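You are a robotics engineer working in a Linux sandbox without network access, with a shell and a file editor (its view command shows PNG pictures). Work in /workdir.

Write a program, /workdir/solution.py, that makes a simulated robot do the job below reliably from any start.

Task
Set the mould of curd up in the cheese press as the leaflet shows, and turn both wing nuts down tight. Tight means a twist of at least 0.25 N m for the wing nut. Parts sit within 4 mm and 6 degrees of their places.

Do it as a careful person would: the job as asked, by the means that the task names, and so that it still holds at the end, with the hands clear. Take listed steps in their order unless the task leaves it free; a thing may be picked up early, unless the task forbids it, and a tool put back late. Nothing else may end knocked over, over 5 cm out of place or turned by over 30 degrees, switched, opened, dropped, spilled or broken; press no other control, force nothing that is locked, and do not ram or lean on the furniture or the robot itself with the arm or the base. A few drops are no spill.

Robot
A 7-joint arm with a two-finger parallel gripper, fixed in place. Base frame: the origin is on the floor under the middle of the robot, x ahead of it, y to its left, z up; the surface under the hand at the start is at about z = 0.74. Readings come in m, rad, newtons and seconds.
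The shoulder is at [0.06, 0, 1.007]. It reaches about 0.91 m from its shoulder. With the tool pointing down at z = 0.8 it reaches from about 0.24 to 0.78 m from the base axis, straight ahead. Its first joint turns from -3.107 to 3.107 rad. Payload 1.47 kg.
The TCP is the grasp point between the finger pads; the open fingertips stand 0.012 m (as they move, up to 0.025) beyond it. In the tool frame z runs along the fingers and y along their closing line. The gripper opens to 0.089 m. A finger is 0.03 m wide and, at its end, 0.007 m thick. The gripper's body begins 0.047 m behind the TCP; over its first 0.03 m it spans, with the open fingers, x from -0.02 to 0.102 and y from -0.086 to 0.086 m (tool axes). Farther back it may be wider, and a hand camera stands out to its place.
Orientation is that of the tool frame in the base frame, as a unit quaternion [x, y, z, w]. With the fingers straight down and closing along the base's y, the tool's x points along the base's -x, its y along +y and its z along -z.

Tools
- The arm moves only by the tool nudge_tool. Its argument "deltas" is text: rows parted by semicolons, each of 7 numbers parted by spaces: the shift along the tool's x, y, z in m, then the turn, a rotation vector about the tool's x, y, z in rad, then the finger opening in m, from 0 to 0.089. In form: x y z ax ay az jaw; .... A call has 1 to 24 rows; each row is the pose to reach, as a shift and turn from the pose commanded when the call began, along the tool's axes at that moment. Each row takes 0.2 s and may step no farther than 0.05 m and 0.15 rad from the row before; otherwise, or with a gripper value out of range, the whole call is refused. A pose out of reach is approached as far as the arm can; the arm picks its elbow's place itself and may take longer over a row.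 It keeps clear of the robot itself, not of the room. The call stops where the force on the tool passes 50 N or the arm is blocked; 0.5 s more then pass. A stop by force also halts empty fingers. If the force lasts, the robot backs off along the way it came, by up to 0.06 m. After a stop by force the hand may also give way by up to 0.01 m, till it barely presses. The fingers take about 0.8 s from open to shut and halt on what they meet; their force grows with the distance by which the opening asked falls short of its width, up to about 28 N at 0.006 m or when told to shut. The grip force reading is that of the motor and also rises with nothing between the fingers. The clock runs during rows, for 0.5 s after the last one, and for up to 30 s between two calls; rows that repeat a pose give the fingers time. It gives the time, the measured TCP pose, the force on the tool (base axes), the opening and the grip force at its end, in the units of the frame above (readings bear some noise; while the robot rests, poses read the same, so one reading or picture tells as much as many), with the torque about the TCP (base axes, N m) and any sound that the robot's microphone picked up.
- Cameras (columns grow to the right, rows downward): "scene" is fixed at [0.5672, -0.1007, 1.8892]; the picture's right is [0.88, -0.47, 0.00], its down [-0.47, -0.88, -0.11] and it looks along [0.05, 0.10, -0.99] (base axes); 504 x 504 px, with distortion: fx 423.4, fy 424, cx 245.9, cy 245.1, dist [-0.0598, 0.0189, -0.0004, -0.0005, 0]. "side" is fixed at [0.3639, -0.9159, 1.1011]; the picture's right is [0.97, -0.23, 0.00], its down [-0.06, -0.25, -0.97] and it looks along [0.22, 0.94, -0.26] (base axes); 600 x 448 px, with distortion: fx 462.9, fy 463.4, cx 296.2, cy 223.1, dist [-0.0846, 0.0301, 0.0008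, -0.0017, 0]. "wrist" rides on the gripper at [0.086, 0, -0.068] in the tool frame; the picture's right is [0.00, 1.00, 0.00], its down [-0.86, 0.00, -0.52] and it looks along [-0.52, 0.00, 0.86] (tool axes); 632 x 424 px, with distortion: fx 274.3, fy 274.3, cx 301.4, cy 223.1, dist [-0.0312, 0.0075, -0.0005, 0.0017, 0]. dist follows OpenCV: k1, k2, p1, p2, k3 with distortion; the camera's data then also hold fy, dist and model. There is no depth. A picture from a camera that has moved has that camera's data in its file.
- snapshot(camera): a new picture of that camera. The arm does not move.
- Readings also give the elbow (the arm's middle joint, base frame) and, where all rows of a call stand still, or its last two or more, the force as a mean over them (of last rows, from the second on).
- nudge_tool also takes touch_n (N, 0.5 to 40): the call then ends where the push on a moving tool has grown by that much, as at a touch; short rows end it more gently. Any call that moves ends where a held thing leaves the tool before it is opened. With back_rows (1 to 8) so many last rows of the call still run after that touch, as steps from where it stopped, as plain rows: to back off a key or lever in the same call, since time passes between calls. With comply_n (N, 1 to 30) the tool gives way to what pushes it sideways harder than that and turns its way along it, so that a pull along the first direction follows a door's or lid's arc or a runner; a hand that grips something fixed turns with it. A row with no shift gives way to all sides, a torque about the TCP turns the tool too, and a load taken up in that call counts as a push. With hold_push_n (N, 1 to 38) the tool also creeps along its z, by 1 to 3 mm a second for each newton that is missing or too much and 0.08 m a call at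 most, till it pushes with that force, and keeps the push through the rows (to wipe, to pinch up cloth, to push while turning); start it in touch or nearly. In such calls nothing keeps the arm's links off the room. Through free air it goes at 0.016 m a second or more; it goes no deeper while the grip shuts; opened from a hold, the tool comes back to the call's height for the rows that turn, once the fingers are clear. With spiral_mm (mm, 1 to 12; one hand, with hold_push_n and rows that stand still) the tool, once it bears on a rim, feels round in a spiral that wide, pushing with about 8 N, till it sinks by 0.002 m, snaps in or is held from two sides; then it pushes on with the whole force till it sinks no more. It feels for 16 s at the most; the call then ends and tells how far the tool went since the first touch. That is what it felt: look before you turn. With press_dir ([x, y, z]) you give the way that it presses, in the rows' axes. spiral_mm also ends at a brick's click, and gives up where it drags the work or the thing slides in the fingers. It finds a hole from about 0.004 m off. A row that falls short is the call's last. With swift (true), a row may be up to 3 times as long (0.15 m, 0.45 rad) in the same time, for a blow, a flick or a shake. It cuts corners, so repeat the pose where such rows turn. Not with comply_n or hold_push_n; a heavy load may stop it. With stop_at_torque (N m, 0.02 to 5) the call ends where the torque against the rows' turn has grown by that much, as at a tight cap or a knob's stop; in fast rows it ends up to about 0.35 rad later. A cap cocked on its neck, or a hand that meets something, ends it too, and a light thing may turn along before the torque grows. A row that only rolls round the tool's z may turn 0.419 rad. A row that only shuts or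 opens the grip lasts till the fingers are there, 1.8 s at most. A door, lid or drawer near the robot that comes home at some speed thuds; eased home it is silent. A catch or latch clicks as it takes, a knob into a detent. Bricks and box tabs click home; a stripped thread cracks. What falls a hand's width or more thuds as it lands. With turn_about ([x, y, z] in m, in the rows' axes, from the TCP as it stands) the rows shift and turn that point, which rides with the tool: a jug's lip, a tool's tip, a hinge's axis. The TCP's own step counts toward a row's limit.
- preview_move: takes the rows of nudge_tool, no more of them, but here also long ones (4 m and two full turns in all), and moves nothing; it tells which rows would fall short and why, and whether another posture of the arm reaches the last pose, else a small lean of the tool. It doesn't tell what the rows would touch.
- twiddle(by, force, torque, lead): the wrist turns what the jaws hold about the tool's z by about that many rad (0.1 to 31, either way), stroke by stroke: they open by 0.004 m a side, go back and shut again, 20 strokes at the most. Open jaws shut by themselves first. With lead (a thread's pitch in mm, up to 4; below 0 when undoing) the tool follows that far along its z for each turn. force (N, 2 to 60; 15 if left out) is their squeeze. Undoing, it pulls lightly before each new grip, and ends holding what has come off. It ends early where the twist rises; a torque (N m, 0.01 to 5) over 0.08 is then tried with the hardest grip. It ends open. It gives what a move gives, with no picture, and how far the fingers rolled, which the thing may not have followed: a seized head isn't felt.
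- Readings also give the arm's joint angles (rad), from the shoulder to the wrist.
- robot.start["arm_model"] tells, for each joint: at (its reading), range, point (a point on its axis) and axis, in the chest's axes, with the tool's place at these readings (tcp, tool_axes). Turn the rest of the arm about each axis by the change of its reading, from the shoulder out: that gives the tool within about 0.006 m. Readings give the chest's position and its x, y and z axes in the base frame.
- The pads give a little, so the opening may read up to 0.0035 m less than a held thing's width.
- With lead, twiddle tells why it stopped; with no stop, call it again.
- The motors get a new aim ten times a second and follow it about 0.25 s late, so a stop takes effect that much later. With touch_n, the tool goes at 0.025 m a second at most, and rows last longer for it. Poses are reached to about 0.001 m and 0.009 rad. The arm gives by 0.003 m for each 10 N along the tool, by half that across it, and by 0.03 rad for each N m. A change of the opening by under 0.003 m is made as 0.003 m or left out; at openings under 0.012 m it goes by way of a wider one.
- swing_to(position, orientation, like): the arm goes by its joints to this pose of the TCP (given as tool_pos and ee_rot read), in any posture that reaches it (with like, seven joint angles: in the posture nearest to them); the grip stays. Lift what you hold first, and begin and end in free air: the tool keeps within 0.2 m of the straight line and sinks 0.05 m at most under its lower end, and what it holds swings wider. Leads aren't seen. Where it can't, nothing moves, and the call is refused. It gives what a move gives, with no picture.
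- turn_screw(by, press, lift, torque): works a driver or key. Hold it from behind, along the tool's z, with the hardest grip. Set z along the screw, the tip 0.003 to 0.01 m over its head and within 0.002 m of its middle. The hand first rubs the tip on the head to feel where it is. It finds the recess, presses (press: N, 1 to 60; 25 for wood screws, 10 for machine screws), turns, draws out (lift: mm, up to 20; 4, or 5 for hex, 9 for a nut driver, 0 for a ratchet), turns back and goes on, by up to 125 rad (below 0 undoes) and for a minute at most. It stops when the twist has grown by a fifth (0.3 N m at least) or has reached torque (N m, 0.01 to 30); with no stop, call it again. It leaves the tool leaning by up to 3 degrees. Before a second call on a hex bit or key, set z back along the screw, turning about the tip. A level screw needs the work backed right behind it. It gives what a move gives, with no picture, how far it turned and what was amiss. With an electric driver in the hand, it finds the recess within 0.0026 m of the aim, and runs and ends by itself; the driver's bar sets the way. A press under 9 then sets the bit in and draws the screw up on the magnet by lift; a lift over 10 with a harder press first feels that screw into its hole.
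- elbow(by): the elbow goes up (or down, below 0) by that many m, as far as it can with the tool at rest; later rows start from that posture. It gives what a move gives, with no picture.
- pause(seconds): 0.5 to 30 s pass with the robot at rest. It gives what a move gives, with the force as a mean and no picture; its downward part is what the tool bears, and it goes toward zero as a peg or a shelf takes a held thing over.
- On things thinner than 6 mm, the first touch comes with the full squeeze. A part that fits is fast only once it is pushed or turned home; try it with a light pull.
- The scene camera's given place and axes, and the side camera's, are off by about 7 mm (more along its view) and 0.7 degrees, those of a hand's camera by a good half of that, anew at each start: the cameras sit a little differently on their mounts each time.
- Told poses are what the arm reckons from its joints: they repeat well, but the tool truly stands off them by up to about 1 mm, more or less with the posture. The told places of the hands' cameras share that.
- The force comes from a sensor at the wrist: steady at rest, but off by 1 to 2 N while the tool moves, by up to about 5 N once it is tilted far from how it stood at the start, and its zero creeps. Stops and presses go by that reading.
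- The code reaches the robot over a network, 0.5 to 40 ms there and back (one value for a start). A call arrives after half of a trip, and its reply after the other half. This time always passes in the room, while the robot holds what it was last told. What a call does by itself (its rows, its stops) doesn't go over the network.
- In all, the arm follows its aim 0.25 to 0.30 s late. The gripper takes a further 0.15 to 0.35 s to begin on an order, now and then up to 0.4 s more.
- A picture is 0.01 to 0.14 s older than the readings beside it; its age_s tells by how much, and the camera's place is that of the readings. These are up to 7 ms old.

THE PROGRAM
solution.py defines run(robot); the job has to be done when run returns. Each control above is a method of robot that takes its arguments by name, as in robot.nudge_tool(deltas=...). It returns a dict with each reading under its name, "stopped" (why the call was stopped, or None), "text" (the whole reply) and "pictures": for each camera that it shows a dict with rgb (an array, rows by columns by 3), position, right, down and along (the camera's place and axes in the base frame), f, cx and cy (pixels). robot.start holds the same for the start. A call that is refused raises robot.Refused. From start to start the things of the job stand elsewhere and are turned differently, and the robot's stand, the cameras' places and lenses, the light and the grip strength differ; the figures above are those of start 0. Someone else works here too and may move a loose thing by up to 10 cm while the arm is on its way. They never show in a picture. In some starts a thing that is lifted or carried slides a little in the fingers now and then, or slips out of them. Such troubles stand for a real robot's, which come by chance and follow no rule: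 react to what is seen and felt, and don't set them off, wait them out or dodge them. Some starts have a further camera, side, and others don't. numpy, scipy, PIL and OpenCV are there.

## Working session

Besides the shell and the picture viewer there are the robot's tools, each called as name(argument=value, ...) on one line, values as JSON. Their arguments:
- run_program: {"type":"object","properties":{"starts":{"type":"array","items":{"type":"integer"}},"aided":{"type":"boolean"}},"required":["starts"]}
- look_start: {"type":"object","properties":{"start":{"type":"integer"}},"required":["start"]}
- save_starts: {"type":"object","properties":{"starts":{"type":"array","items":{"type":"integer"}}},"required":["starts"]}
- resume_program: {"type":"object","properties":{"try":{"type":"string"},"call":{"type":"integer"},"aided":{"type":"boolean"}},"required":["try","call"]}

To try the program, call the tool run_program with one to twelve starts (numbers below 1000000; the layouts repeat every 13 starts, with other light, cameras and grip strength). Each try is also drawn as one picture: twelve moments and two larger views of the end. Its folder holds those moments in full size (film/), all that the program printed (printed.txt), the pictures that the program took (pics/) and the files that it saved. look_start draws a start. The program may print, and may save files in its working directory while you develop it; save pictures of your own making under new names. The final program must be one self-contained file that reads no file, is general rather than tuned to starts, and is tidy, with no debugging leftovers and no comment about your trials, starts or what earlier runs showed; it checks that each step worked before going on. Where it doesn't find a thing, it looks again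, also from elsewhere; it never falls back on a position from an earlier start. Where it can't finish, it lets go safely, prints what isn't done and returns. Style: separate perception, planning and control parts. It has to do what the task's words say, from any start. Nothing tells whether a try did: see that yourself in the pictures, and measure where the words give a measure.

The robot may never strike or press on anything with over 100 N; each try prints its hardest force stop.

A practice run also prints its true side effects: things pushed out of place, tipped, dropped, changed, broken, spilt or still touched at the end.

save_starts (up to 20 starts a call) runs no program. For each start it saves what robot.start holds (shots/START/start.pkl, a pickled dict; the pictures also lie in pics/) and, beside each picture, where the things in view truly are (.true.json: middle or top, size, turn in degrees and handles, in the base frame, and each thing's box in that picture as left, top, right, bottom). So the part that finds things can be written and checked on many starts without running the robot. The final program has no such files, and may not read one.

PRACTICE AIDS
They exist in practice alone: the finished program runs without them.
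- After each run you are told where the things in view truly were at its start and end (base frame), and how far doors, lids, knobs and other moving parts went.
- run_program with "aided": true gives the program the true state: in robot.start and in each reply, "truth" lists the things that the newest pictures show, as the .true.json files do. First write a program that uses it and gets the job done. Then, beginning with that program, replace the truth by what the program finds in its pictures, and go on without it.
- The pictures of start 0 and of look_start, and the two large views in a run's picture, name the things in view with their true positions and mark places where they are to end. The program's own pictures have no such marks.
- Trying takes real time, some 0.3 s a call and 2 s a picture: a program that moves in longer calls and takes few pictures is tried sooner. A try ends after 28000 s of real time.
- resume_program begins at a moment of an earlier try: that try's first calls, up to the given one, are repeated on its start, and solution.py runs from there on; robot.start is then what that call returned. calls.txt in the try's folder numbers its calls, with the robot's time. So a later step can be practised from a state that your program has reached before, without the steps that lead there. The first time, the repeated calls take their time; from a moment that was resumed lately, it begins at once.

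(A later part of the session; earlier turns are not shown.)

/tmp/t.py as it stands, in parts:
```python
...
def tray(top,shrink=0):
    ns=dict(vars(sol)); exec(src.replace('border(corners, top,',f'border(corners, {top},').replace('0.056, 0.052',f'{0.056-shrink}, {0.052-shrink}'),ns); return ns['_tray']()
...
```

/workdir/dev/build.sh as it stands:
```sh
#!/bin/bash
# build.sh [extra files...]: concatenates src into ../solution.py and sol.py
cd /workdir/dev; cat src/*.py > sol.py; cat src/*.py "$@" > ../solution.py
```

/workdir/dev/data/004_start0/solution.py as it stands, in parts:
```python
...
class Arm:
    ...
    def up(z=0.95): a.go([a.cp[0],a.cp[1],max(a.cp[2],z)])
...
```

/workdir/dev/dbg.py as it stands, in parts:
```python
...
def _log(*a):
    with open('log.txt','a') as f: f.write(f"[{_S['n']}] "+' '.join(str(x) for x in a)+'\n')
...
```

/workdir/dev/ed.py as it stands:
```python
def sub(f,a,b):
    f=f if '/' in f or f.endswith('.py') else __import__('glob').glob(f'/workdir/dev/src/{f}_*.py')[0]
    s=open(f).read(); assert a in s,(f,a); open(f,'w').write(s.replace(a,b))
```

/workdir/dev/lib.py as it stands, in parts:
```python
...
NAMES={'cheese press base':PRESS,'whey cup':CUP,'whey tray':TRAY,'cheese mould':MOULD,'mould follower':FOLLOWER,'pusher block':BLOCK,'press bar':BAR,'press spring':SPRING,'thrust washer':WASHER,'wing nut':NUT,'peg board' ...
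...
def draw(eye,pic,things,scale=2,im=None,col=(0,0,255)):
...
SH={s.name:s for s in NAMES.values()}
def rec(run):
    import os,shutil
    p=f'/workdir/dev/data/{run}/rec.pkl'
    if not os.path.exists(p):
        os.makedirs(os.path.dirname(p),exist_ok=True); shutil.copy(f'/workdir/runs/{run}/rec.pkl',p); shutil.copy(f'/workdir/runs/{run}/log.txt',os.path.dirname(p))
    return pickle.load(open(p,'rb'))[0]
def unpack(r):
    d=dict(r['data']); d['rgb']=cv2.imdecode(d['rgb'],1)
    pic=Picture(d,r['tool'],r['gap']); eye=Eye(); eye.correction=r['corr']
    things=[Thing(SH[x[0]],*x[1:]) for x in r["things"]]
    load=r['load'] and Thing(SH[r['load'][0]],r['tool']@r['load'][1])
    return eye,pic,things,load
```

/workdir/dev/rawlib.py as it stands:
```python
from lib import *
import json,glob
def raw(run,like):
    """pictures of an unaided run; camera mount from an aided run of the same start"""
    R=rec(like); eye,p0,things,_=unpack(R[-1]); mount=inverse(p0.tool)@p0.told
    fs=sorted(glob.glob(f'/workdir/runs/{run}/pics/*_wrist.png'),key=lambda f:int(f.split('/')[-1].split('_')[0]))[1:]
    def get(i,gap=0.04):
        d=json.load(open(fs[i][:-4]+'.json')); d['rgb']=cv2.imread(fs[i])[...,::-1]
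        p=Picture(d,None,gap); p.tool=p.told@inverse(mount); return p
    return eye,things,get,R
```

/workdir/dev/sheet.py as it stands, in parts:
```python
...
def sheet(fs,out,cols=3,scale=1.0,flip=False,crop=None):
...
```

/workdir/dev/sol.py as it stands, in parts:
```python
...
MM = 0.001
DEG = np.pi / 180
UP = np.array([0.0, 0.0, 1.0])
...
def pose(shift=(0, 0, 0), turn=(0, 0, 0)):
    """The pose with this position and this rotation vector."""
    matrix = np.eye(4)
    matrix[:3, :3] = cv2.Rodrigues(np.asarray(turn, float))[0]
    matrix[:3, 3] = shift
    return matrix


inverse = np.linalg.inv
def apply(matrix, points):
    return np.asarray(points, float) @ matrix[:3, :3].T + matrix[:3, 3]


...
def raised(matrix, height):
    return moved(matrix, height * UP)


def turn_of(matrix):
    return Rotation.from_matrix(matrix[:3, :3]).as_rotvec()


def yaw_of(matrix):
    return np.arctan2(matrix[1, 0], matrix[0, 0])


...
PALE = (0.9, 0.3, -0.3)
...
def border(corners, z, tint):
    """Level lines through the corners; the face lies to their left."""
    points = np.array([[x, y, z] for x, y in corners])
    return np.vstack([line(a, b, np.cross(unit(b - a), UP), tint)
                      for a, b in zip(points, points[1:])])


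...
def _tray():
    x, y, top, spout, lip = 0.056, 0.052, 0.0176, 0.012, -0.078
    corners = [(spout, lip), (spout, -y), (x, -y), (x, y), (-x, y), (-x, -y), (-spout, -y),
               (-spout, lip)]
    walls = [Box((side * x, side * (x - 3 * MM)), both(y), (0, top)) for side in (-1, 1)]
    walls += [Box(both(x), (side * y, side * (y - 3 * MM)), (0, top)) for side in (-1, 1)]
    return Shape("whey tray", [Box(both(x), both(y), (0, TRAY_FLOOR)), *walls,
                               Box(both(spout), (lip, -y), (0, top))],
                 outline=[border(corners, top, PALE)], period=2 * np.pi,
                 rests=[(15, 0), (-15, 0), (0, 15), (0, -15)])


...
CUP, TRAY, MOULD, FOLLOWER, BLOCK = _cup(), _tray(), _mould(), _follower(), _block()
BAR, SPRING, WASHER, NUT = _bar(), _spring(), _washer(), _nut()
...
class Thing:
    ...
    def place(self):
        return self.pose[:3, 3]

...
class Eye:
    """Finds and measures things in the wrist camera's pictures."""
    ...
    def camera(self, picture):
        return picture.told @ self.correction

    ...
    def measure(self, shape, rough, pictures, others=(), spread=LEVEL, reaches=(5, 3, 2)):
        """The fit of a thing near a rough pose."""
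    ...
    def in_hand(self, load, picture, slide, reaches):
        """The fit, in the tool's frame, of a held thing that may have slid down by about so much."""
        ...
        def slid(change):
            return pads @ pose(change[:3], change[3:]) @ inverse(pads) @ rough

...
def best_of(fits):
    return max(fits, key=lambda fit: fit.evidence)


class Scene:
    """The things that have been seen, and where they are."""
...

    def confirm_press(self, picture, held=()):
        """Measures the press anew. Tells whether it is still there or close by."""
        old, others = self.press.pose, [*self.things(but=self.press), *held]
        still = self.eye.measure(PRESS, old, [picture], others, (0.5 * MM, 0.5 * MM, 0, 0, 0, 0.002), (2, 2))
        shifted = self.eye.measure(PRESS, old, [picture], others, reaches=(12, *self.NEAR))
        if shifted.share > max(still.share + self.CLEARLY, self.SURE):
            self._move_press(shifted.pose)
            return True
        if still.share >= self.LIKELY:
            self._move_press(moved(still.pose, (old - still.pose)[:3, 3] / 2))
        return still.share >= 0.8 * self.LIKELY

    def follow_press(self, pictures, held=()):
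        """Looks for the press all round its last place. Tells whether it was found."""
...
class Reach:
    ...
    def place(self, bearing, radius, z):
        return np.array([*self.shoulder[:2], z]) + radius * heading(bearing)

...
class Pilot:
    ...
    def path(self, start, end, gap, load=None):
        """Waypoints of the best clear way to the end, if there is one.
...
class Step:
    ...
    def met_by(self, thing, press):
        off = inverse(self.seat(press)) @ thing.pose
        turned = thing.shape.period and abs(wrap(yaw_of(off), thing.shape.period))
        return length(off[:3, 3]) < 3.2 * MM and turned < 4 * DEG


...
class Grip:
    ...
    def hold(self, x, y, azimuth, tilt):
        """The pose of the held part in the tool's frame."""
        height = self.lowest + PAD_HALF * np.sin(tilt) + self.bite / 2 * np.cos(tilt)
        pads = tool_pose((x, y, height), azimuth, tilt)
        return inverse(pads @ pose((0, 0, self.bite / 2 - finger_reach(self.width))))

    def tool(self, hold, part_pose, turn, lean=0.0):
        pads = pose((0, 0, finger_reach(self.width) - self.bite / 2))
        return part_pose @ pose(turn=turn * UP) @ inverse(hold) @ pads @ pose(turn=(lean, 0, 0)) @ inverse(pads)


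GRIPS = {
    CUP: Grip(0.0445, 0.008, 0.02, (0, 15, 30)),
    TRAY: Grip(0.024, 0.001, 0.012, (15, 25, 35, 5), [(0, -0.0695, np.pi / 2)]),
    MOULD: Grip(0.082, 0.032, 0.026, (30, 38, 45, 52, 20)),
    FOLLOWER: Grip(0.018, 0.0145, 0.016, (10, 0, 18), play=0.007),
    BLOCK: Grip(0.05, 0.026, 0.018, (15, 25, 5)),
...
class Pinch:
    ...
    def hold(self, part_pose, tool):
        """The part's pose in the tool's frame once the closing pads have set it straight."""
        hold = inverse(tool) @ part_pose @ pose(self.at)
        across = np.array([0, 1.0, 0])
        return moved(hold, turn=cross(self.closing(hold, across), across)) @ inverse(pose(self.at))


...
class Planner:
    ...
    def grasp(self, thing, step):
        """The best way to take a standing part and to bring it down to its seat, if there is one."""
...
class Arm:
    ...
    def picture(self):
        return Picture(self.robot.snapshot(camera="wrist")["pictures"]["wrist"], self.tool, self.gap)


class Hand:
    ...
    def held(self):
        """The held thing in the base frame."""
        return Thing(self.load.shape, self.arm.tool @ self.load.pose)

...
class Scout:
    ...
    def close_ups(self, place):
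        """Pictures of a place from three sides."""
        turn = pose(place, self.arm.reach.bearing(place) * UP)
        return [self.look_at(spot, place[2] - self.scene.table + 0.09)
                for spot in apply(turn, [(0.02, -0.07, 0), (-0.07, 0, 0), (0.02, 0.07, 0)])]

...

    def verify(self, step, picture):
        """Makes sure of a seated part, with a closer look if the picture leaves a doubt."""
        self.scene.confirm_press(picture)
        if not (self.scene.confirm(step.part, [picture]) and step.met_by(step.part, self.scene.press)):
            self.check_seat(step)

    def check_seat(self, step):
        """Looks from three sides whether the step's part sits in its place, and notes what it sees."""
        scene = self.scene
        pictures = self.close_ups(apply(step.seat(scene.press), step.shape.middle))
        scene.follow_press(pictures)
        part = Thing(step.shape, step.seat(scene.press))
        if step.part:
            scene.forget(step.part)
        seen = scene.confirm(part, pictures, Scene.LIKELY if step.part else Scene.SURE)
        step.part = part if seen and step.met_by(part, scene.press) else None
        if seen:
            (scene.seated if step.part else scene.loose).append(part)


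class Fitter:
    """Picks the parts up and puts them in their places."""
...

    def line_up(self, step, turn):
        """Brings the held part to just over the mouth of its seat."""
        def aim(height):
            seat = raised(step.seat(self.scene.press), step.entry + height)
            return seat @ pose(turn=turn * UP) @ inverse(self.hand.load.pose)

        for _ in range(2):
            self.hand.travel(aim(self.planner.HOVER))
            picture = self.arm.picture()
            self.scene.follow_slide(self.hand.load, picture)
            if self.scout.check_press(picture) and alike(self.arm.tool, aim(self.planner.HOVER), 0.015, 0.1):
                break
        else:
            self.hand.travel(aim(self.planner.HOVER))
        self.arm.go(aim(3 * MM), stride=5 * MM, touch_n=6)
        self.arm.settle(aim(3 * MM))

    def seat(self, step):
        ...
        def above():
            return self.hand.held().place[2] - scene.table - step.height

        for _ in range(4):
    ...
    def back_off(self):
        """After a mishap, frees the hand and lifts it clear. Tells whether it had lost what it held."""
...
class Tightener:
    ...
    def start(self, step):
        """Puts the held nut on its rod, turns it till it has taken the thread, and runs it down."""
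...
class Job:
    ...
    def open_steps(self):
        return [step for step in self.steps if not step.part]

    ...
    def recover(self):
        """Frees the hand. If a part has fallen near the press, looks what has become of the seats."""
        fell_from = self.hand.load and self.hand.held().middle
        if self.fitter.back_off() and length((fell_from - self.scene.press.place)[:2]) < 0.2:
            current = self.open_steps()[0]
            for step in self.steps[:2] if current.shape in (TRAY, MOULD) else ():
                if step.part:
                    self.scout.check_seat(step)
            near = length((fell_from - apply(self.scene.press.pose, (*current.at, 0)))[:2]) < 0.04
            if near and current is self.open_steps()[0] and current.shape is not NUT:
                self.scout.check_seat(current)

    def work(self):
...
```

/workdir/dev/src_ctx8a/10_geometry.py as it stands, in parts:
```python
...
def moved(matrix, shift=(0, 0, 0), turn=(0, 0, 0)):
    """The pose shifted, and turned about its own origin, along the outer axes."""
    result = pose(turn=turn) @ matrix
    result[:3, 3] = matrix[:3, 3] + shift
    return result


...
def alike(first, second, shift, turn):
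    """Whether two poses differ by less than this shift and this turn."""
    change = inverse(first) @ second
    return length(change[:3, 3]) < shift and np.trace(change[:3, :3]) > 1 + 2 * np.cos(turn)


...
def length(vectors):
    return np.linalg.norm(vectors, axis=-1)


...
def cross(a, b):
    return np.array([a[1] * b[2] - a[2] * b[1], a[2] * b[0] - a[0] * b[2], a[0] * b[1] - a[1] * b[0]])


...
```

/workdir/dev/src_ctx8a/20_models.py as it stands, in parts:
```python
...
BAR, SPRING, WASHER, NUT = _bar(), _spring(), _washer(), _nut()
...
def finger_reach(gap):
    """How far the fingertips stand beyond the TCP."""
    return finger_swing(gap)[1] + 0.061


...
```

View /workdir/view/a.png

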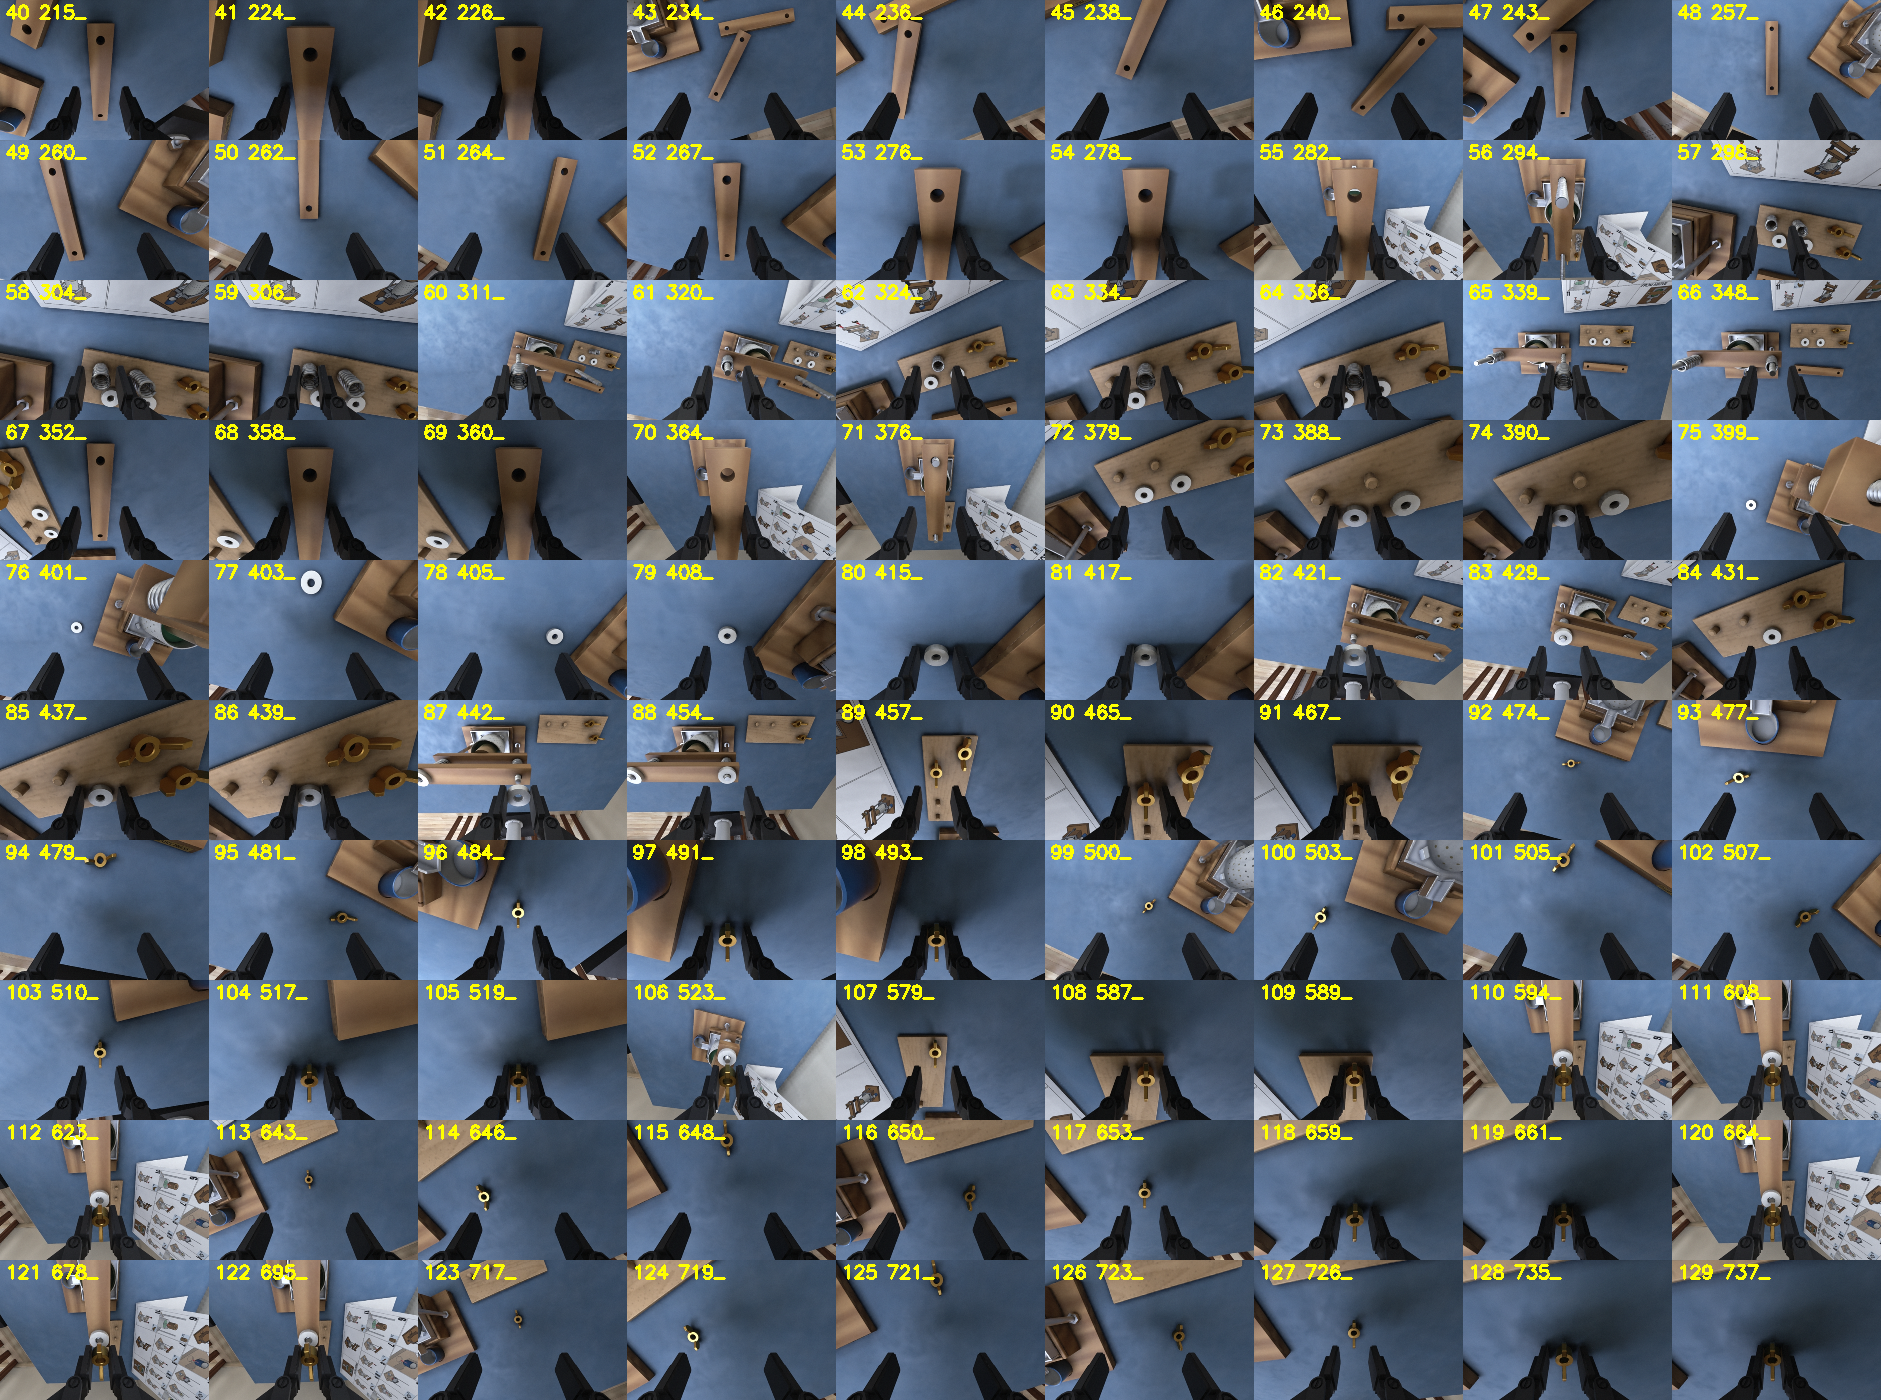

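```bash
cd /workdir/dev && python - < /tmp/t.py
```

```text
0.0176 0 
   _approach [-0.94  0.07  0.11  0.99  0.81] [2.62 0.82 0.77 0.06 0.18] 
   _take [-0.64  0.04 -0.23  0.92  0.69] [0.29 0.12 0.21 0.04 0.11] 
   seat [-0.97  0.12 -0.2   0.95  0.79] [0.36 0.37 0.58 0.05 0.11]
0.017 0 
   _approach [-0.38  0.07  0.11  0.99  0.98] [2.6  0.81 0.79 0.06 0.14] 
   _take [-0.05  0.04 -0.23  0.92  0.89] [0.29 0.23 0.28 0.04 0.07] 
   seat [-0.38  0.13 -0.18  0.95  0.94] [0.3  0.12 0.35 0.04 0.06]
0.0166 0 
   _approach [0.06 0.07 0.11 0.99 0.98] [2.6  0.8  0.78 0.06 0.14] 
   _take [ 0.35  0.08 -0.3   0.93  0.83] [0.28 0.54 0.53 0.05 0.1 ] 
   seat [ 0.01  0.14 -0.24  0.95  0.95] [0.3  0.12 0.35 0.04 0.03]
0.0176 0.0003 
   _approach [-0.15  0.09  0.13  0.98  0.98] [2.6  0.81 0.81 0.06 0.14] 
   _take [-0.1   0.04 -0.23  0.9   0.88] [0.3  0.13 0.22 0.04 0.08] 
   seat [-0.13  0.16 -0.17  0.94  0.94] [0.29 0.21 0.44 0.05 0.03]
0.017 0.00015 
   _approach [0.05 0.09 0.13 0.99 0.98] [2.59 0.8  0.79 0.06 0.14] 
   _take [ 0.22  0.04 -0.25  0.91  0.87] [0.3  0.22 0.28 0.04 0.09] 
   seat [ 0.04  0.14 -0.18  0.95  0.95] [0.29 0.14 0.38 0.04 0.03]
```

```bash
cd /workdir/dev && python - <<'EOF'
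from ed import sub
sub('20','outline=[border(corners, top, PALE)], period=2 * np.pi,','outline=[border(corners, top - 0.7 * MM, PALE)], period=2 * np.pi,')
sub('36','''    def confirm_press(self, picture, held=()):''','''    def lies_flat(self, thing, pictures):
        """Whether no side of a thing that seems level is propped up."""
        fit = self.eye.measure(thing.shape, thing.pose, pictures, self.things(but=thing), Eye.FREE, self.NEAR)
        return (apply(fit.pose, thing.shape.skin) - thing.skin)[:, 2].max() < 2.3 * MM

    def confirm_press(self, picture, held=()):''')
sub('60','''    def verify(self, step, picture):''','''    def _sits(self, step, part, pictures):
        """Whether a part that is seen is in its place. The tray can catch on a rim without that being felt."""
        flat = part.shape is not TRAY or self.scene.lies_flat(part, pictures)
        return flat and step.met_by(part, self.scene.press)

    def verify(self, step, picture):''')
sub('60','and step.met_by(step.part, self.scene.press)):','and self._sits(step, step.part, [picture])):')
sub('60','if seen and step.met_by(part, scene.press) else None','if seen and self._sits(step, part, pictures) else None')
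EOF
./build.sh; python - <<'EOF'
from rawlib import *
eye,things,get,R=raw('023_start112','024_start112')
sc=Scene(eye,0.7401)
for a,b in ((14,15),(22,23)):
    p=get(a,0.0241); hold=GRIPS[TRAY].hold(0,-0.0695,np.pi/2,15*DEG); rough=p.tool@hold
    rough=pose((*rough[:2,3],0.7401),yaw_of(rough)*UP)
    f=eye.measure(TRAY,rough,[p],reaches=sc.NEAR); load=Thing(TRAY,inverse(p.tool)@f.pose)
    q=get(b,0.0241); still=eye.in_hand(load,q,0,(2,2)); slid=best_of(eye.in_hand(load,q,s*MM,sc.NEAR) for s in (0,4,8,12))
    o=inverse(load.pose)@slid.pose; print(f.share,still.share,slid.share,o[:3,3]*1e3,turn_of(o)/DEG, apply(o,(0,-0.052,0))*1e3)
out=pickle.load(open('/tmp/tray.pkl','rb')); rs=[]
for run,r in out:
    eye,pic,things,load=unpack(r)
    if 'line_up' in r['stack']:
        load=Thing(TRAY,r['load'][1]); still=eye.in_hand(load,pic,0,(2,2)); slid=best_of(eye.in_hand(load,pic,s*MM,sc.NEAR) for s in (0,4,8,12))
        o=inverse(load.pose)@slid.pose; print(run[-2:],f'{still.share:.2f} {slid.share:.2f}',(o[:3,3]*1e3).round(1),(turn_of(o)/DEG).round(1))
    elif 'seat' in r['stack']:
        t=[t for t in things if t.shape is TRAY][0]; oth=[x for x in things if x is not t]
        t.pose=eye.measure(TRAY,t.pose,[pic],oth,reaches=sc.NEAR).pose
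        fit=eye.measure(TRAY,t.pose,[pic],oth,Eye.FREE,sc.NEAR); rs.append((apply(fit.pose,TRAY.skin)-t.skin)[:,2].max()*1e3)
print(np.sort(rs))
EOF
```

```text
0.8688524590163934 0.02459016393442623 0.6576576576576577 [-0.18 -0.72 -4.76] [-0.68  0.04  0.08] [ -0.11 -52.72  -4.14]
0.9009009009009009 0.8272727272727273 0.8214285714285714 [-0.83 -0.52 -1.21] [-0.48  0.09  0.18] [ -0.67 -52.52  -0.77]
16 0.66 0.83 [-0.2 -0.4 -0.8] [-0.   0.   0.1]
17 0.81 0.84 [-0.8 -0.3 -1. ] [-0.2  0.1  0.2]
21 0.64 0.72 [-1.  -0.5 -1.2] [-0.3  0.1  0.2]
22 0.75 0.93 [-0.4 -1.  -1.5] [0.2 0.  0.1]
23 0.27 0.58 [ 0.1 -1.4 -5.4] [-1.4 -0.   0. ]
24 0.50 0.84 [-0.5 -0.4 -0.1] [0.2 0.  0.1]
25 0.75 0.81 [-0.4 -0.6 -1.8] [-0.4  0.   0.1]
26 0.78 0.79 [-0.4 -0.5 -0.8] [0.5 0.  0.1]
27 0.55 0.81 [-0.1 -1.1 -1.6] [-0.4  0.   0.1]
28 0.50 0.74 [-0.7 -0.1 -0.2] [-0.   0.1  0.1]
29 0.90 0.97 [-0.8 -0.6 -0.9] [-0.1  0.1  0.2]
30 0.40 0.76 [-0.4  0.2  0. ] [0.1 0.  0.1]
31 0.52 0.76 [-0.5 -0.2 -0.2] [0.1 0.  0.1]
32 0.86 0.89 [-0.5 -0.6 -1. ] [0.6 0.1 0.1]
33 0.62 0.72 [-0.9 -0.9 -1.4] [-0.6  0.1  0.2]
34 0.59 0.96 [-0.3 -0.8 -1.2] [-0.4  0.   0.1]
35 0.50 0.76 [ 0.2 -0.3 -2.4] [-1.2  0.  -0. ]
36 0.73 0.81 [-0.6 -0.7 -1.5] [-0.6  0.1  0.2]
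37 0.80 0.76 [-0.5 -0.4 -1.2] [-0.3  0.   0.2]
38 0.26 0.70 [-0.8 -0.2 -0.2] [-0.2  0.1  0.2]
39 0.85 0.88 [-0.4 -0.6 -1.4] [-0.3  0.   0.1]
40 0.50 0.97 [ 0.2 -1.  -1.5] [-0.4 -0.  -0. ]
41 0.74 0.91 [-0.4 -0.6 -0.9] [-0.4  0.   0.1]
42 0.64 0.83 [-0.9 -0.6 -1.4] [-0.5  0.1  0.2]
43 0.75 0.77 [-0.7 -0.5 -1. ] [-0.3  0.1  0.2]
44 0.48 0.83 [-0.7 -0.  -0.4] [0.1 0.  0.2]
45 0.62 0.74 [-1.  -0.4 -0.8] [-0.5  0.1  0.2]
46 0.88 0.93 [-0.5 -0.9 -1.2] [0.4 0.  0.1]
12 0.47 0.96 [-0.2 -0.7 -1.4] [-0.3  0.   0.1]
[-0.68 -0.67 -0.52 -0.33 -0.31 -0.25 -0.23 -0.18 -0.15 -0.13 -0.13  0.01  0.02  0.09  0.09  0.12  0.13  0.13  0.17  0.18  0.19  0.21  0.37  0.63  0.67  0.93  1.02  1.15
  1.83]
```

```bash
cd /workdir/dev && python - <<'EOF'
from rawlib import *
import inspect
eye,things,get,R=raw('023_start112','024_start112')
sc=Scene(eye,0.7401)
ns=dict(vars(sol)); exec(inspect.getsource(sol._tray).replace('top - 0.7 * MM','top'),ns); OLD=ns['_tray']()
ims=[]
for T in OLD,TRAY:
    p=get(14,0.0241); hold=GRIPS[TRAY].hold(0,-0.0695,np.pi/2,15*DEG); rough=p.tool@hold
    rough=pose((*rough[:2,3],0.7401),yaw_of(rough)*UP)
    f=eye.measure(T,rough,[p],reaches=sc.NEAR); load=Thing(T,inverse(p.tool)@f.pose)
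    q=get(15,0.0241); fits=[eye.in_hand(load,q,s*MM,sc.NEAR) for s in (0,2,4,6,8,12)]
    for slid in fits:
        o=inverse(load.pose)@slid.pose; print(round(slid.share,2),o[:3,3]*1e3,turn_of(o)/DEG)
    ims.append(draw(eye,q,[Thing(T,q.tool@best_of(fits).pose)],2)[:700,200:1020])
sheet(ims,'/workdir/view/a.png',cols=2)
EOF
grep -h "SLID" data/0{19,20,22}*/log.txt ../runs/0{19,20,22}*/log.txt 2>/dev/null | sort -u | cut -c1-170
```

```text
0.82 [-0.23  2.73  3.28] [0.21 0.04 0.09]
0.66 [ 0.01 -0.85 -5.15] [-1.72  0.02  0.03]
0.66 [-0.11 -1.02 -5.45] [-0.98  0.03  0.06]
0.63 [-0.21 -1.33 -6.13] [-0.68  0.04  0.1 ]
0.58 [-0.17 -1.62 -6.63] [0.12 0.04 0.09]
0.22 [-0.01 -0.4  -8.58] [1.31 0.01 0.01]
0.46 [0.1  2.37 2.79] [1.15 0.01 0.02]
0.64 [-0.12 -0.54 -4.46] [-1.27  0.03  0.06]
0.66 [-0.18 -0.72 -4.76] [-0.68  0.04  0.08]
0.56 [-0.2  -1.07 -5.46] [-0.16  0.04  0.09]
0.56 [-0.21 -1.39 -6.08] [0.51 0.05 0.1 ]
0.25 [ 0.1  -0.74 -9.65] [ 0.77 -0.01 -0.03]
[129] SLID pusher block [-0.7 -0.   8.8] [-0.   0.9 -0. ] 0.17 0.19 0.55 0.68 0.70  err[ 0.2  0.2 -0.2] TILT 1
[142] SLID press bar [0.2 0.1 4.8] [0.  3.1 0.1] 0.36 0.85 0.85 0.70 0.28  err[-0.8  0.4  0.1] yaw 0.4 TILT 3
[176] SLID spring [-3.7 -0.2  6.7] [ 0.  -0.2  0. ] 0.22 0.28 0.38 0.50 0.37  err[-0.2  0.1 -7.9]
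[178] SLID spring [-4.   0.1  5.8] [-0.   0.1 -0. ] 0.28 0.32 0.49 0.51 0.39  err[-1.2  0.2 -7.7]
[179] SLID spring [-4.5 -0.3 10.5] [ 0.  -0.1  0. ] 0.24 0.42 0.47 0.47 0.52  err[  0.3  -0.6 -11.2]
[184] SLID press bar [0.2 0.1 3.2] [-0.   2.5 -0. ] 0.20 0.61 0.70 0.53 0.14  err[-0.1 -0.4 -1. ] yaw -0.3 TILT 3
[198] SLID spring [-3.6 -0.3  6.9] [ 0. -0.  0.] 0.22 0.39 0.52 0.55 0.32  err[-0.5 -0.3 -7.4]
[208] SLID spring [-3.5  0.1  6.7] [-0.  0. -0.] 0.26 0.38 0.43 0.48 0.37  err[-0.6  0.1 -7.9]
[221] SLID press bar [0.7 0.1 3.3] [ 0.  3. -0.] 0.27 0.68 0.68 0.44 0.28  err[ 0.2 -0.1 -0.2] yaw 0.4 TILT 3
[253] SLID washer [-0.9  0.1 -2.3] [-0.  -0.7 -0. ] 0.04 0.70 0.12 0.16 0.06  err[-0.6 -0.1 -1.7]
[255] SLID press bar [-0.3 -0.4  0.3] [-0.   0.1 -0.1] 0.28 0.58 0.40 0.15 0.12  err[ 0.2 -0.2 -0.6] yaw 0.2
[269] SLID washer [-1.1  0.  -2.7] [-0.  -0.7  0. ] 0.08 0.65 0.17 0.10 0.15  err[-1.1 -0.7 -1.5] TILT 1
[270] SLID press bar [0.6 0.5 0.2] [0.  0.  0.1] 0.07 0.52 0.25 0.10 0.17  err[0.6 0.1 0.3] yaw -0.2
[271] SLID press bar [ 0.2 -0.1  2.4] [-0.   2.1  0. ] 0.27 0.76 0.74 0.53 0.34  err[ 0.   0.1 -0.1] yaw 0.4 TILT 2
[282] SLID washer [-1.5 -0.1 -3.3] [-0.  -0.8  0. ] 0.06 0.74 0.14 0.09 0.11  err[-1.8 -0.1 -1. ]
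[30] SLID whey cup [-1.1  0.1  5.6] [-0.  -0.2  0. ] 0.21 0.51 0.64 0.69 0.29  err[ 0.4  1.2 -0.6]
[348] SLID washer [-0.7 -0.1 -1.5] [ 0.  -0.4  0. ] 0.03 0.76 0.16 0.18 0.11  err[-1.  -0.3 -0.8]
[77] SLID whey tray [-1.   0.3  2.7] [-0.  -1.4  0. ] 0.44 0.83 0.79 0.54 0.42  err[-0.7  0.6 -2.3] yaw -0.4 TILT 2
[80] SLID mould [-0.   0.4 -0. ] [ 0.  -0.3  0. ] 0.49 0.91 0.91 0.41 0.17  err[-0.   0.2 -1.1]
[97] SLID mould [-1.4 -0.1  1.4] [0.  1.3 0. ] 0.40 0.73 0.72 0.36 0.28  err[ 0.3 -0.5 -0.4] TILT 3
```

View /workdir/view/a.png

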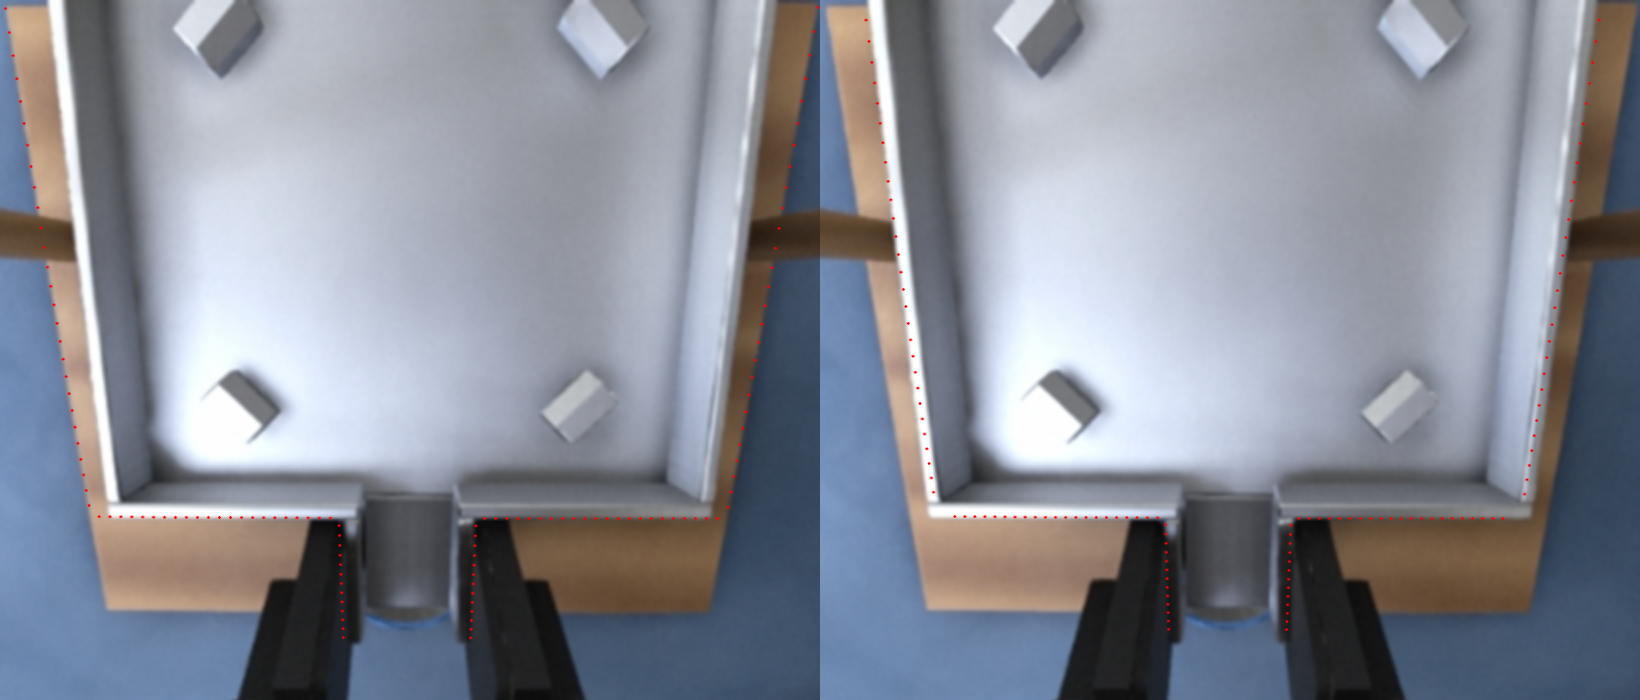

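```bash
cd /workdir/dev && grep -n "def cross" -A4 src/10_geometry.py; grep -n "def best_of" -A4 src/*.py; grep -n "^PALE\|^WOOD\|^WHITE\|PALE *[=,]" src/20_models.py | head -4; python - <<'EOF'
from ed import sub
sub('35','''    def in_hand(self, load, picture, slide, reaches):
        """The fit, in the tool's frame, of a held thing that may have slid down by about so much."""
        tool = inverse(self.camera(picture)) @ picture.tool
        pads = pose((0, 0, finger_reach(picture.gap) - 0.008))
        rough = moved(load.pose, -slide * picture.tool[2, :3])
''','''    def in_hand(self, load, picture, slide, sag, reaches):
        """The fit, in the tool's frame, of a held thing that may have slid down and sagged by about so much."""
        tool, down = inverse(self.camera(picture)) @ picture.tool, -picture.tool[2, :3]
        pads = pose((0, 0, finger_reach(picture.gap) - 0.008))
        overhang = np.clip(cross(load.middle - pads[:3, 3], down)[1] / 0.025, -1, 1)
        rough = moved(pads @ pose(turn=(0, sag * overhang, 0)) @ inverse(pads) @ load.pose, slide * down)
''')
sub('36','''        still = self.eye.in_hand(load, picture, 0, (2, 2))
        slid = best_of(self.eye.in_hand(load, picture, slide * MM, self.NEAR) for slide in (0, 4, 8, 12))
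''','''        still = self.eye.in_hand(load, picture, 0, 0, (2, 2))
        slid = best_of(self.eye.in_hand(load, picture, slide * MM, sag * DEG, self.NEAR)
                       for slide, sag in product((0, 4, 8, 12), (0, 3, 6)))
''')
EOF
./build.sh; cat > /tmp/t.py <<'EOF'
from rawlib import *
eye,things,get,R=raw('023_start112','024_start112')
sc=Scene(eye,0.7401)
p=get(14,0.0241); hold=GRIPS[TRAY].hold(0,-0.0695,np.pi/2,15*DEG); rough=p.tool@hold
rough=pose((*rough[:2,3],0.7401),yaw_of(rough)*UP)
f=eye.measure(TRAY,rough,[p],reaches=sc.NEAR); load=Thing(TRAY,inverse(p.tool)@f.pose)
q=get(15,0.0241)
for s,g in product((0,4),(0,3,6)):
    slid=eye.in_hand(load,q,s*MM,g*DEG,sc.NEAR); o=inverse(load.pose)@slid.pose; print(s,g,round(slid.share,2),o[:3,3]*1e3,turn_of(o)/DEG)
import glob,os
TN={v.name:k for k,v in NAMES.items()}
if not os.path.exists('/tmp/lu.pkl'):
    L=[]
    for run in sorted({os.path.basename(p) for g in ('018','019','020','022') for p in glob.glob(f'/workdir/runs/{g}_*')+glob.glob(f'data/{g}_*')}):
        p=[p for p in (f'/workdir/runs/{run}/rec.pkl',f'data/{run}/rec.pkl') if os.path.exists(p)]
        if p: L+=[(run,r) for r in pickle.load(open(p[0],'rb'))[0] if r['load'] and 'line_up' in r['stack'] and 'look_at' not in r['stack']]
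    pickle.dump(L,open('/tmp/lu.pkl','wb'))
L=pickle.load(open('/tmp/lu.pkl','rb')); print(len(L))
for run,r in L:
    eye,pic,things,_=unpack(r); load=Thing(SH[r['load'][0]],r['load'][1])
    T=[t for t in r['truth'] if t['name']==TN[load.shape.name]]
    c=lambda P:apply(pic.tool@P,(load.shape.bounds.low+load.shape.bounds.high)/2)
    t=min(T,key=lambda t:length(c(load.pose)-t['centre']))
    still=eye.in_hand(load,pic,0,0,(2,2)); F={(s,g):eye.in_hand(load,pic,s*MM,g*DEG,sc.NEAR) for s,g in product((0,4,8,12),(0,3,6))}
    old=best_of(f for k,f in F.items() if not k[1]); new=best_of(F.values()); acc=lambda f:f.share>max(1.8*still.share,0.45)
    e0=(c(load.pose)-t['centre'])*1e3
    if (acc(old) or acc(new) or t['tilt']>1) and load.shape not in(SPRING,WASHER) or (acc(new) and not alike(old.pose,new.pose,1e-3,0.01)):
        print(run[2]+'s'+run[-2:],load.shape.name[-6:],'tilt',t['tilt'],e0.round(1),f'{still.share:.2f}',*(f"| {'Y' if acc(f) else 'n'} {f.share:.2f} {((c(f.pose)-t['centre'])*1e3).round(1)} {Thing(load.shape,pic.tool@f.pose).lean/DEG:.1f}" for f in(old,new)))
EOF
python - < /tmp/t.py
```

```text
78:def cross(a, b):
79-    return np.array([a[1] * b[2] - a[2] * b[1], a[2] * b[0] - a[0] * b[2], a[0] * b[1] - a[1] * b[0]])
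80-
81-
82-def heading(angle):
--
107:    def crossed(self, points, eye):
108-        """The length of each line from a point to the eye that lies in the solid."""
109-        enter, leave = _slab(points, eye - points, self.low, self.high)
110-        share = np.minimum(leave.min(axis=1), 1) - np.maximum(enter.max(axis=1), 0)
111-        return np.maximum(share, 0) * length(eye - points)
--
133:    def crossed(self, points, eye):
134-        """The length of each line from a point to the eye that lies in the solid."""
135-        way, start = eye - points, points[:, :2] - self.at
136-        enter, leave = np.clip(_slab(points[:, 2], way[:, 2], *self.z), 0, 1)
137-        square = np.maximum((way[:, :2] ** 2).sum(axis=1), 1e-12)
src/35_eye.py:267:def best_of(fits):
src/35_eye.py-268-    return max(fits, key=lambda fit: fit.evidence)
src/35_eye.py-269-
src/35_eye.py-270-
9:WOOD = (1.0, 0, -0.6)
10:WHITE = (0.3, 0.3, 0.4)
11:PALE = (0.9, 0.3, -0.3)
0 0 0.46 [0.1  2.37 2.79] [1.15 0.01 0.02]
0 3 0.81 [-0.08 -0.41 -4.48] [-3.41  0.01  0.09]
0 6 0.78 [-0.6  -1.16 -6.34] [-5.02  0.06  0.17]
4 0 0.66 [-0.18 -0.72 -4.76] [-0.68  0.04  0.08]
4 3 0.79 [-0.64 -0.97 -5.73] [-2.81  0.08  0.19]
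4 6 0.83 [-0.7  -1.12 -6.21] [-4.19  0.08  0.2 ]
435
8s18 ss bar tilt 3 [0.3 0.3 3.6] 0.18 | Y 0.79 [ 0.6 -0.2  0.8] 2.7 | Y 0.81 [ 0.6 -0.3  0.4] 2.6
9s21 mould tilt 6 [-0.5  0.1  1.1] 0.34 | n 0.52 [-1.   0.2 -0.2] 0.4 | n 0.52 [-1.   0.2 -0.2] 0.4
9s21 ss bar tilt 2 [-0.4 -0.5  1. ] 0.52 | n 0.61 [-0.4 -0.5 -0.5] 1.5 | n 0.62 [-0.4 -0.5 -0.7] 1.4
9s23 y tray tilt 4 [-0.   0.2  3.4] 0.27 | Y 0.58 [-1.2  0.5 -1.6] 1.1 | Y 0.71 [-0.5  0.5 -2.3] 5.3
9s23 mould tilt 2 [ 0.7 -0.4  1. ] 0.50 | n 0.89 [-0.1 -0.3  0. ] 1.2 | n 0.89 [-0.1 -0.3  0. ] 1.2
9s24 ey cup tilt 0 [1.4 0.9 4.9] 0.20 | Y 0.67 [ 0.4  1.2 -0.6] 0.3 | Y 0.67 [ 0.4  1.2 -0.6] 0.3
0s27 ss bar tilt 3 [-0.8  0.6  4.9] 0.36 | Y 0.86 [-0.8  0.4  0.1] 3.1 | Y 0.87 [-0.8  0.5  0.2] 3.2
0s29 mould tilt 0 [-0.3  0.6 -1.1] 0.49 | Y 0.91 [ 0.   0.2 -1. ] 0.2 | Y 0.91 [-0.   0.2 -1.1] 0.3
0s30 y tray tilt 0 [ 0.2 -0.5 -0.5] 0.40 | Y 0.76 [ 0.4 -0.2 -0.5] 0.2 | Y 0.76 [ 0.4 -0.2 -0.5] 0.2
0s30 ss bar tilt 3 [ 0.  -0.3  3.1] 0.26 | Y 0.69 [ 0.2 -0.1 -0.2] 3.4 | Y 0.69 [ 0.2 -0.1 -0.2] 3.4
0s33 ss bar tilt 2 [0.3 0.8 1.8] 0.50 | n 0.64 [ 0.2  0.8 -0.6] 1.4 | n 0.70 [ 0.2  0.9 -0.4] 1.6
0s33 ss bar tilt 0 [-0.  -0.3  0.5] 0.11 | Y 0.51 [0.6 0.1 0.2] 0.2 | Y 0.51 [0.6 0.1 0.2] 0.2
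0s33 ng nut tilt 4 [ 0.  -0.4 -1.8] 0.21 | n 0.29 [ 0.1 -1.8 -4.2] 0.2 | n 0.29 [ 0.1 -1.8 -4.3] 0.3
0s35 y tray tilt 2 [-0.8  0.8  0.2] 0.50 | n 0.76 [-0.9  0.7 -1.9] 1.3 | n 0.89 [-1.3  1.2 -3.1] 2.0
0s35 ss bar tilt 3 [-0.2 -0.2  2.3] 0.22 | Y 0.68 [-0.1 -0.4 -0.9] 2.4 | Y 0.80 [-0.1 -0.  -1.5] 3.4
2s38 y tray tilt 0 [ 0.6 -1.4 -0.5] 0.26 | Y 0.70 [ 0.6 -0.6 -0.7] 0.3 | Y 0.70 [ 0.6 -0.6 -0.7] 0.3
2s39 mould tilt 3 [ 1.3 -0.7  1.5] 0.41 | Y 0.74 [ 0.2 -0.5 -0.9] 1.1 | Y 0.90 [ 0.1 -0.5 -0.2] 3.0
2s40 y tray tilt 0 [ 1.4 -0.1 -0.6] 0.50 | Y 0.97 [ 0.5  0.  -2.1] 0.3 | Y 0.97 [ 0.5  0.  -2.1] 0.3
2s42 ss bar tilt 2 [-0.1 -0.   2.2] 0.24 | Y 0.77 [-0.   0.2 -0.2] 1.9 | Y 0.77 [-0.   0.2 -0.2] 1.9
2s43 mould tilt 52 [ 9.2 -1.7 19.8] 0.20 | n 0.28 [ 8.7 -1.5 16.5] 0.4 | n 0.32 [ 7.4 -1.2 16.3] 1.0
2s45  block tilt 1 [0.5 0.5 8.6] 0.17 | Y 0.69 [ 0.3  0.2 -0.1] 1.0 | Y 0.69 [ 0.3  0.2 -0.1] 1.0
2s46 ss bar tilt 0 [ 0.6  0.1 -0.4] 0.28 | Y 0.57 [ 0.2 -0.1 -0.6] 0.1 | Y 0.57 [ 0.2 -0.1 -0.6] 0.1
```

```bash
cd /workdir/dev && python - <<'EOF'
from ed import sub
sub('60','''    def check_seat(self, step):
        """Looks from three sides whether the step's part sits in its place, and notes what it sees."""
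        scene = self.scene
        pictures = self.close_ups(apply(step.seat(scene.press), step.shape.middle))
        scene.follow_press(pictures)
''','''    def look_over(self, step):
        """Takes and gives pictures of a seat from three sides, and measures the press anew in them."""
        pictures = self.close_ups(apply(step.seat(self.scene.press), step.shape.middle))
        self.scene.follow_press(pictures)
        return pictures

    def check_seat(self, step):
        """Looks closely whether the step's part sits in its place, and notes what it sees."""
        scene, pictures = self.scene, self.look_over(step)
''')
sub('60','''    def line_up(self, step, turn):
        """Brings the held part to just over the mouth of its seat."""
        def aim(height):
            seat = raised(step.seat(self.scene.press), step.entry + height)
            return seat @ pose(turn=turn * UP) @ inverse(self.hand.load.pose)
''','''    def _seating(self, step, turn):
        """The tool's pose at which the held part is in its seat."""
        return step.seat(self.scene.press) @ pose(turn=turn * UP) @ inverse(self.hand.load.pose)

    def line_up(self, step, turn):
        """Brings the held part to just over the mouth of its seat."""
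        def aim(height):
            return raised(self._seating(step, turn), step.entry + height)
''')
sub('60','''            return self.hand.held().place[2] - scene.table - step.height
''','''            return (arm.tool - self._seating(step, self.grasp.seat_turn))[2, 3]
''')
sub('70','''        """Frees the hand. If a part has fallen near the press, looks what has become of the seats."""
        fell_from = self.hand.load and self.hand.held().middle
        if self.fitter.back_off() and length((fell_from - self.scene.press.place)[:2]) < 0.2:
            current = self.open_steps()[0]
            for step in self.steps[:2] if current.shape in (TRAY, MOULD) else ():
                if step.part:
                    self.scout.check_seat(step)
            near = length((fell_from - apply(self.scene.press.pose, (*current.at, 0)))[:2]) < 0.04
            if near and current is self.open_steps()[0] and current.shape is not NUT:
                self.scout.check_seat(current)
''','''        """Frees the hand. If a part has fallen or caught at the press, looks what has become of that."""
        part = self.hand.load and self.hand.held()
        fell = self.fitter.back_off()
        if not part or length((part.middle - self.scene.press.place)[:2]) > 0.2:
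            return
        current = self.open_steps()[0]
        over_seat = length((part.middle - current.seat(self.scene.press)[:3, 3])[:2]) < 0.04
        for step in self.steps[:2] if fell and current.shape in (TRAY, MOULD) else ():
            if step.part:
                self.scout.check_seat(step)
        if over_seat and current is self.open_steps()[0]:
            (self.scout.check_seat if fell and current.shape is not NUT else self.scout.look_over)(current)
''')
EOF
cat > miss.py <<'EOF'

# misplaces the tray on its first go, in a direction given by the start
_S['limit']=190
_seating=Fitter._seating
def _off(self,step,turn):
    P=_seating(self,step,turn)
    if step.shape is TRAY and _S['w'].handlings[step]==1:
        k=_S.setdefault('k',int(self.arm.robot.start['tool_pos'][0]*1e4)%6)
        d=[(0,2.8),(0,-2.8),(2.8,0),(-2.8,0),(0,4),(2.5,2.5)][k]
        if not _S.get('told'): _log('OFFSET',d); _S['told']=1
        P=moved(P,self.scene.press.pose[:3,:3]@np.array([*d,0])*MM)
    return P
Fitter._seating=_off
_adv=Job.advance
def _a(self):
    if self.open_steps()[0].shape is FOLLOWER: raise TimeoutError
    _adv(self)
Job.advance=_a
EOF
./build.sh dbg.py miss.py; cat ev.sh
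```

```text
#!/bin/bash
# ev.sh prefix [width]: the notable events of a batch
for d in /workdir/runs/$1*; do echo "## $(basename $d) $(grep -c '\] seated' $d/log.txt) seated; $(tail -1 $d/log.txt)"; grep -E "${3:-MISHAP|FAILURE|EXAMINE|PINCH|ASIDE|CHECK_SEAT|SLID|_PRESS|Error|hook|REFUSED}" $d/log.txt | sed 's/the arm was stopped on its way//; s/  */ /g; s/stopped in row//; s/array//g' | cut -c1-${2:-130} | head -${4:-14}; done
```

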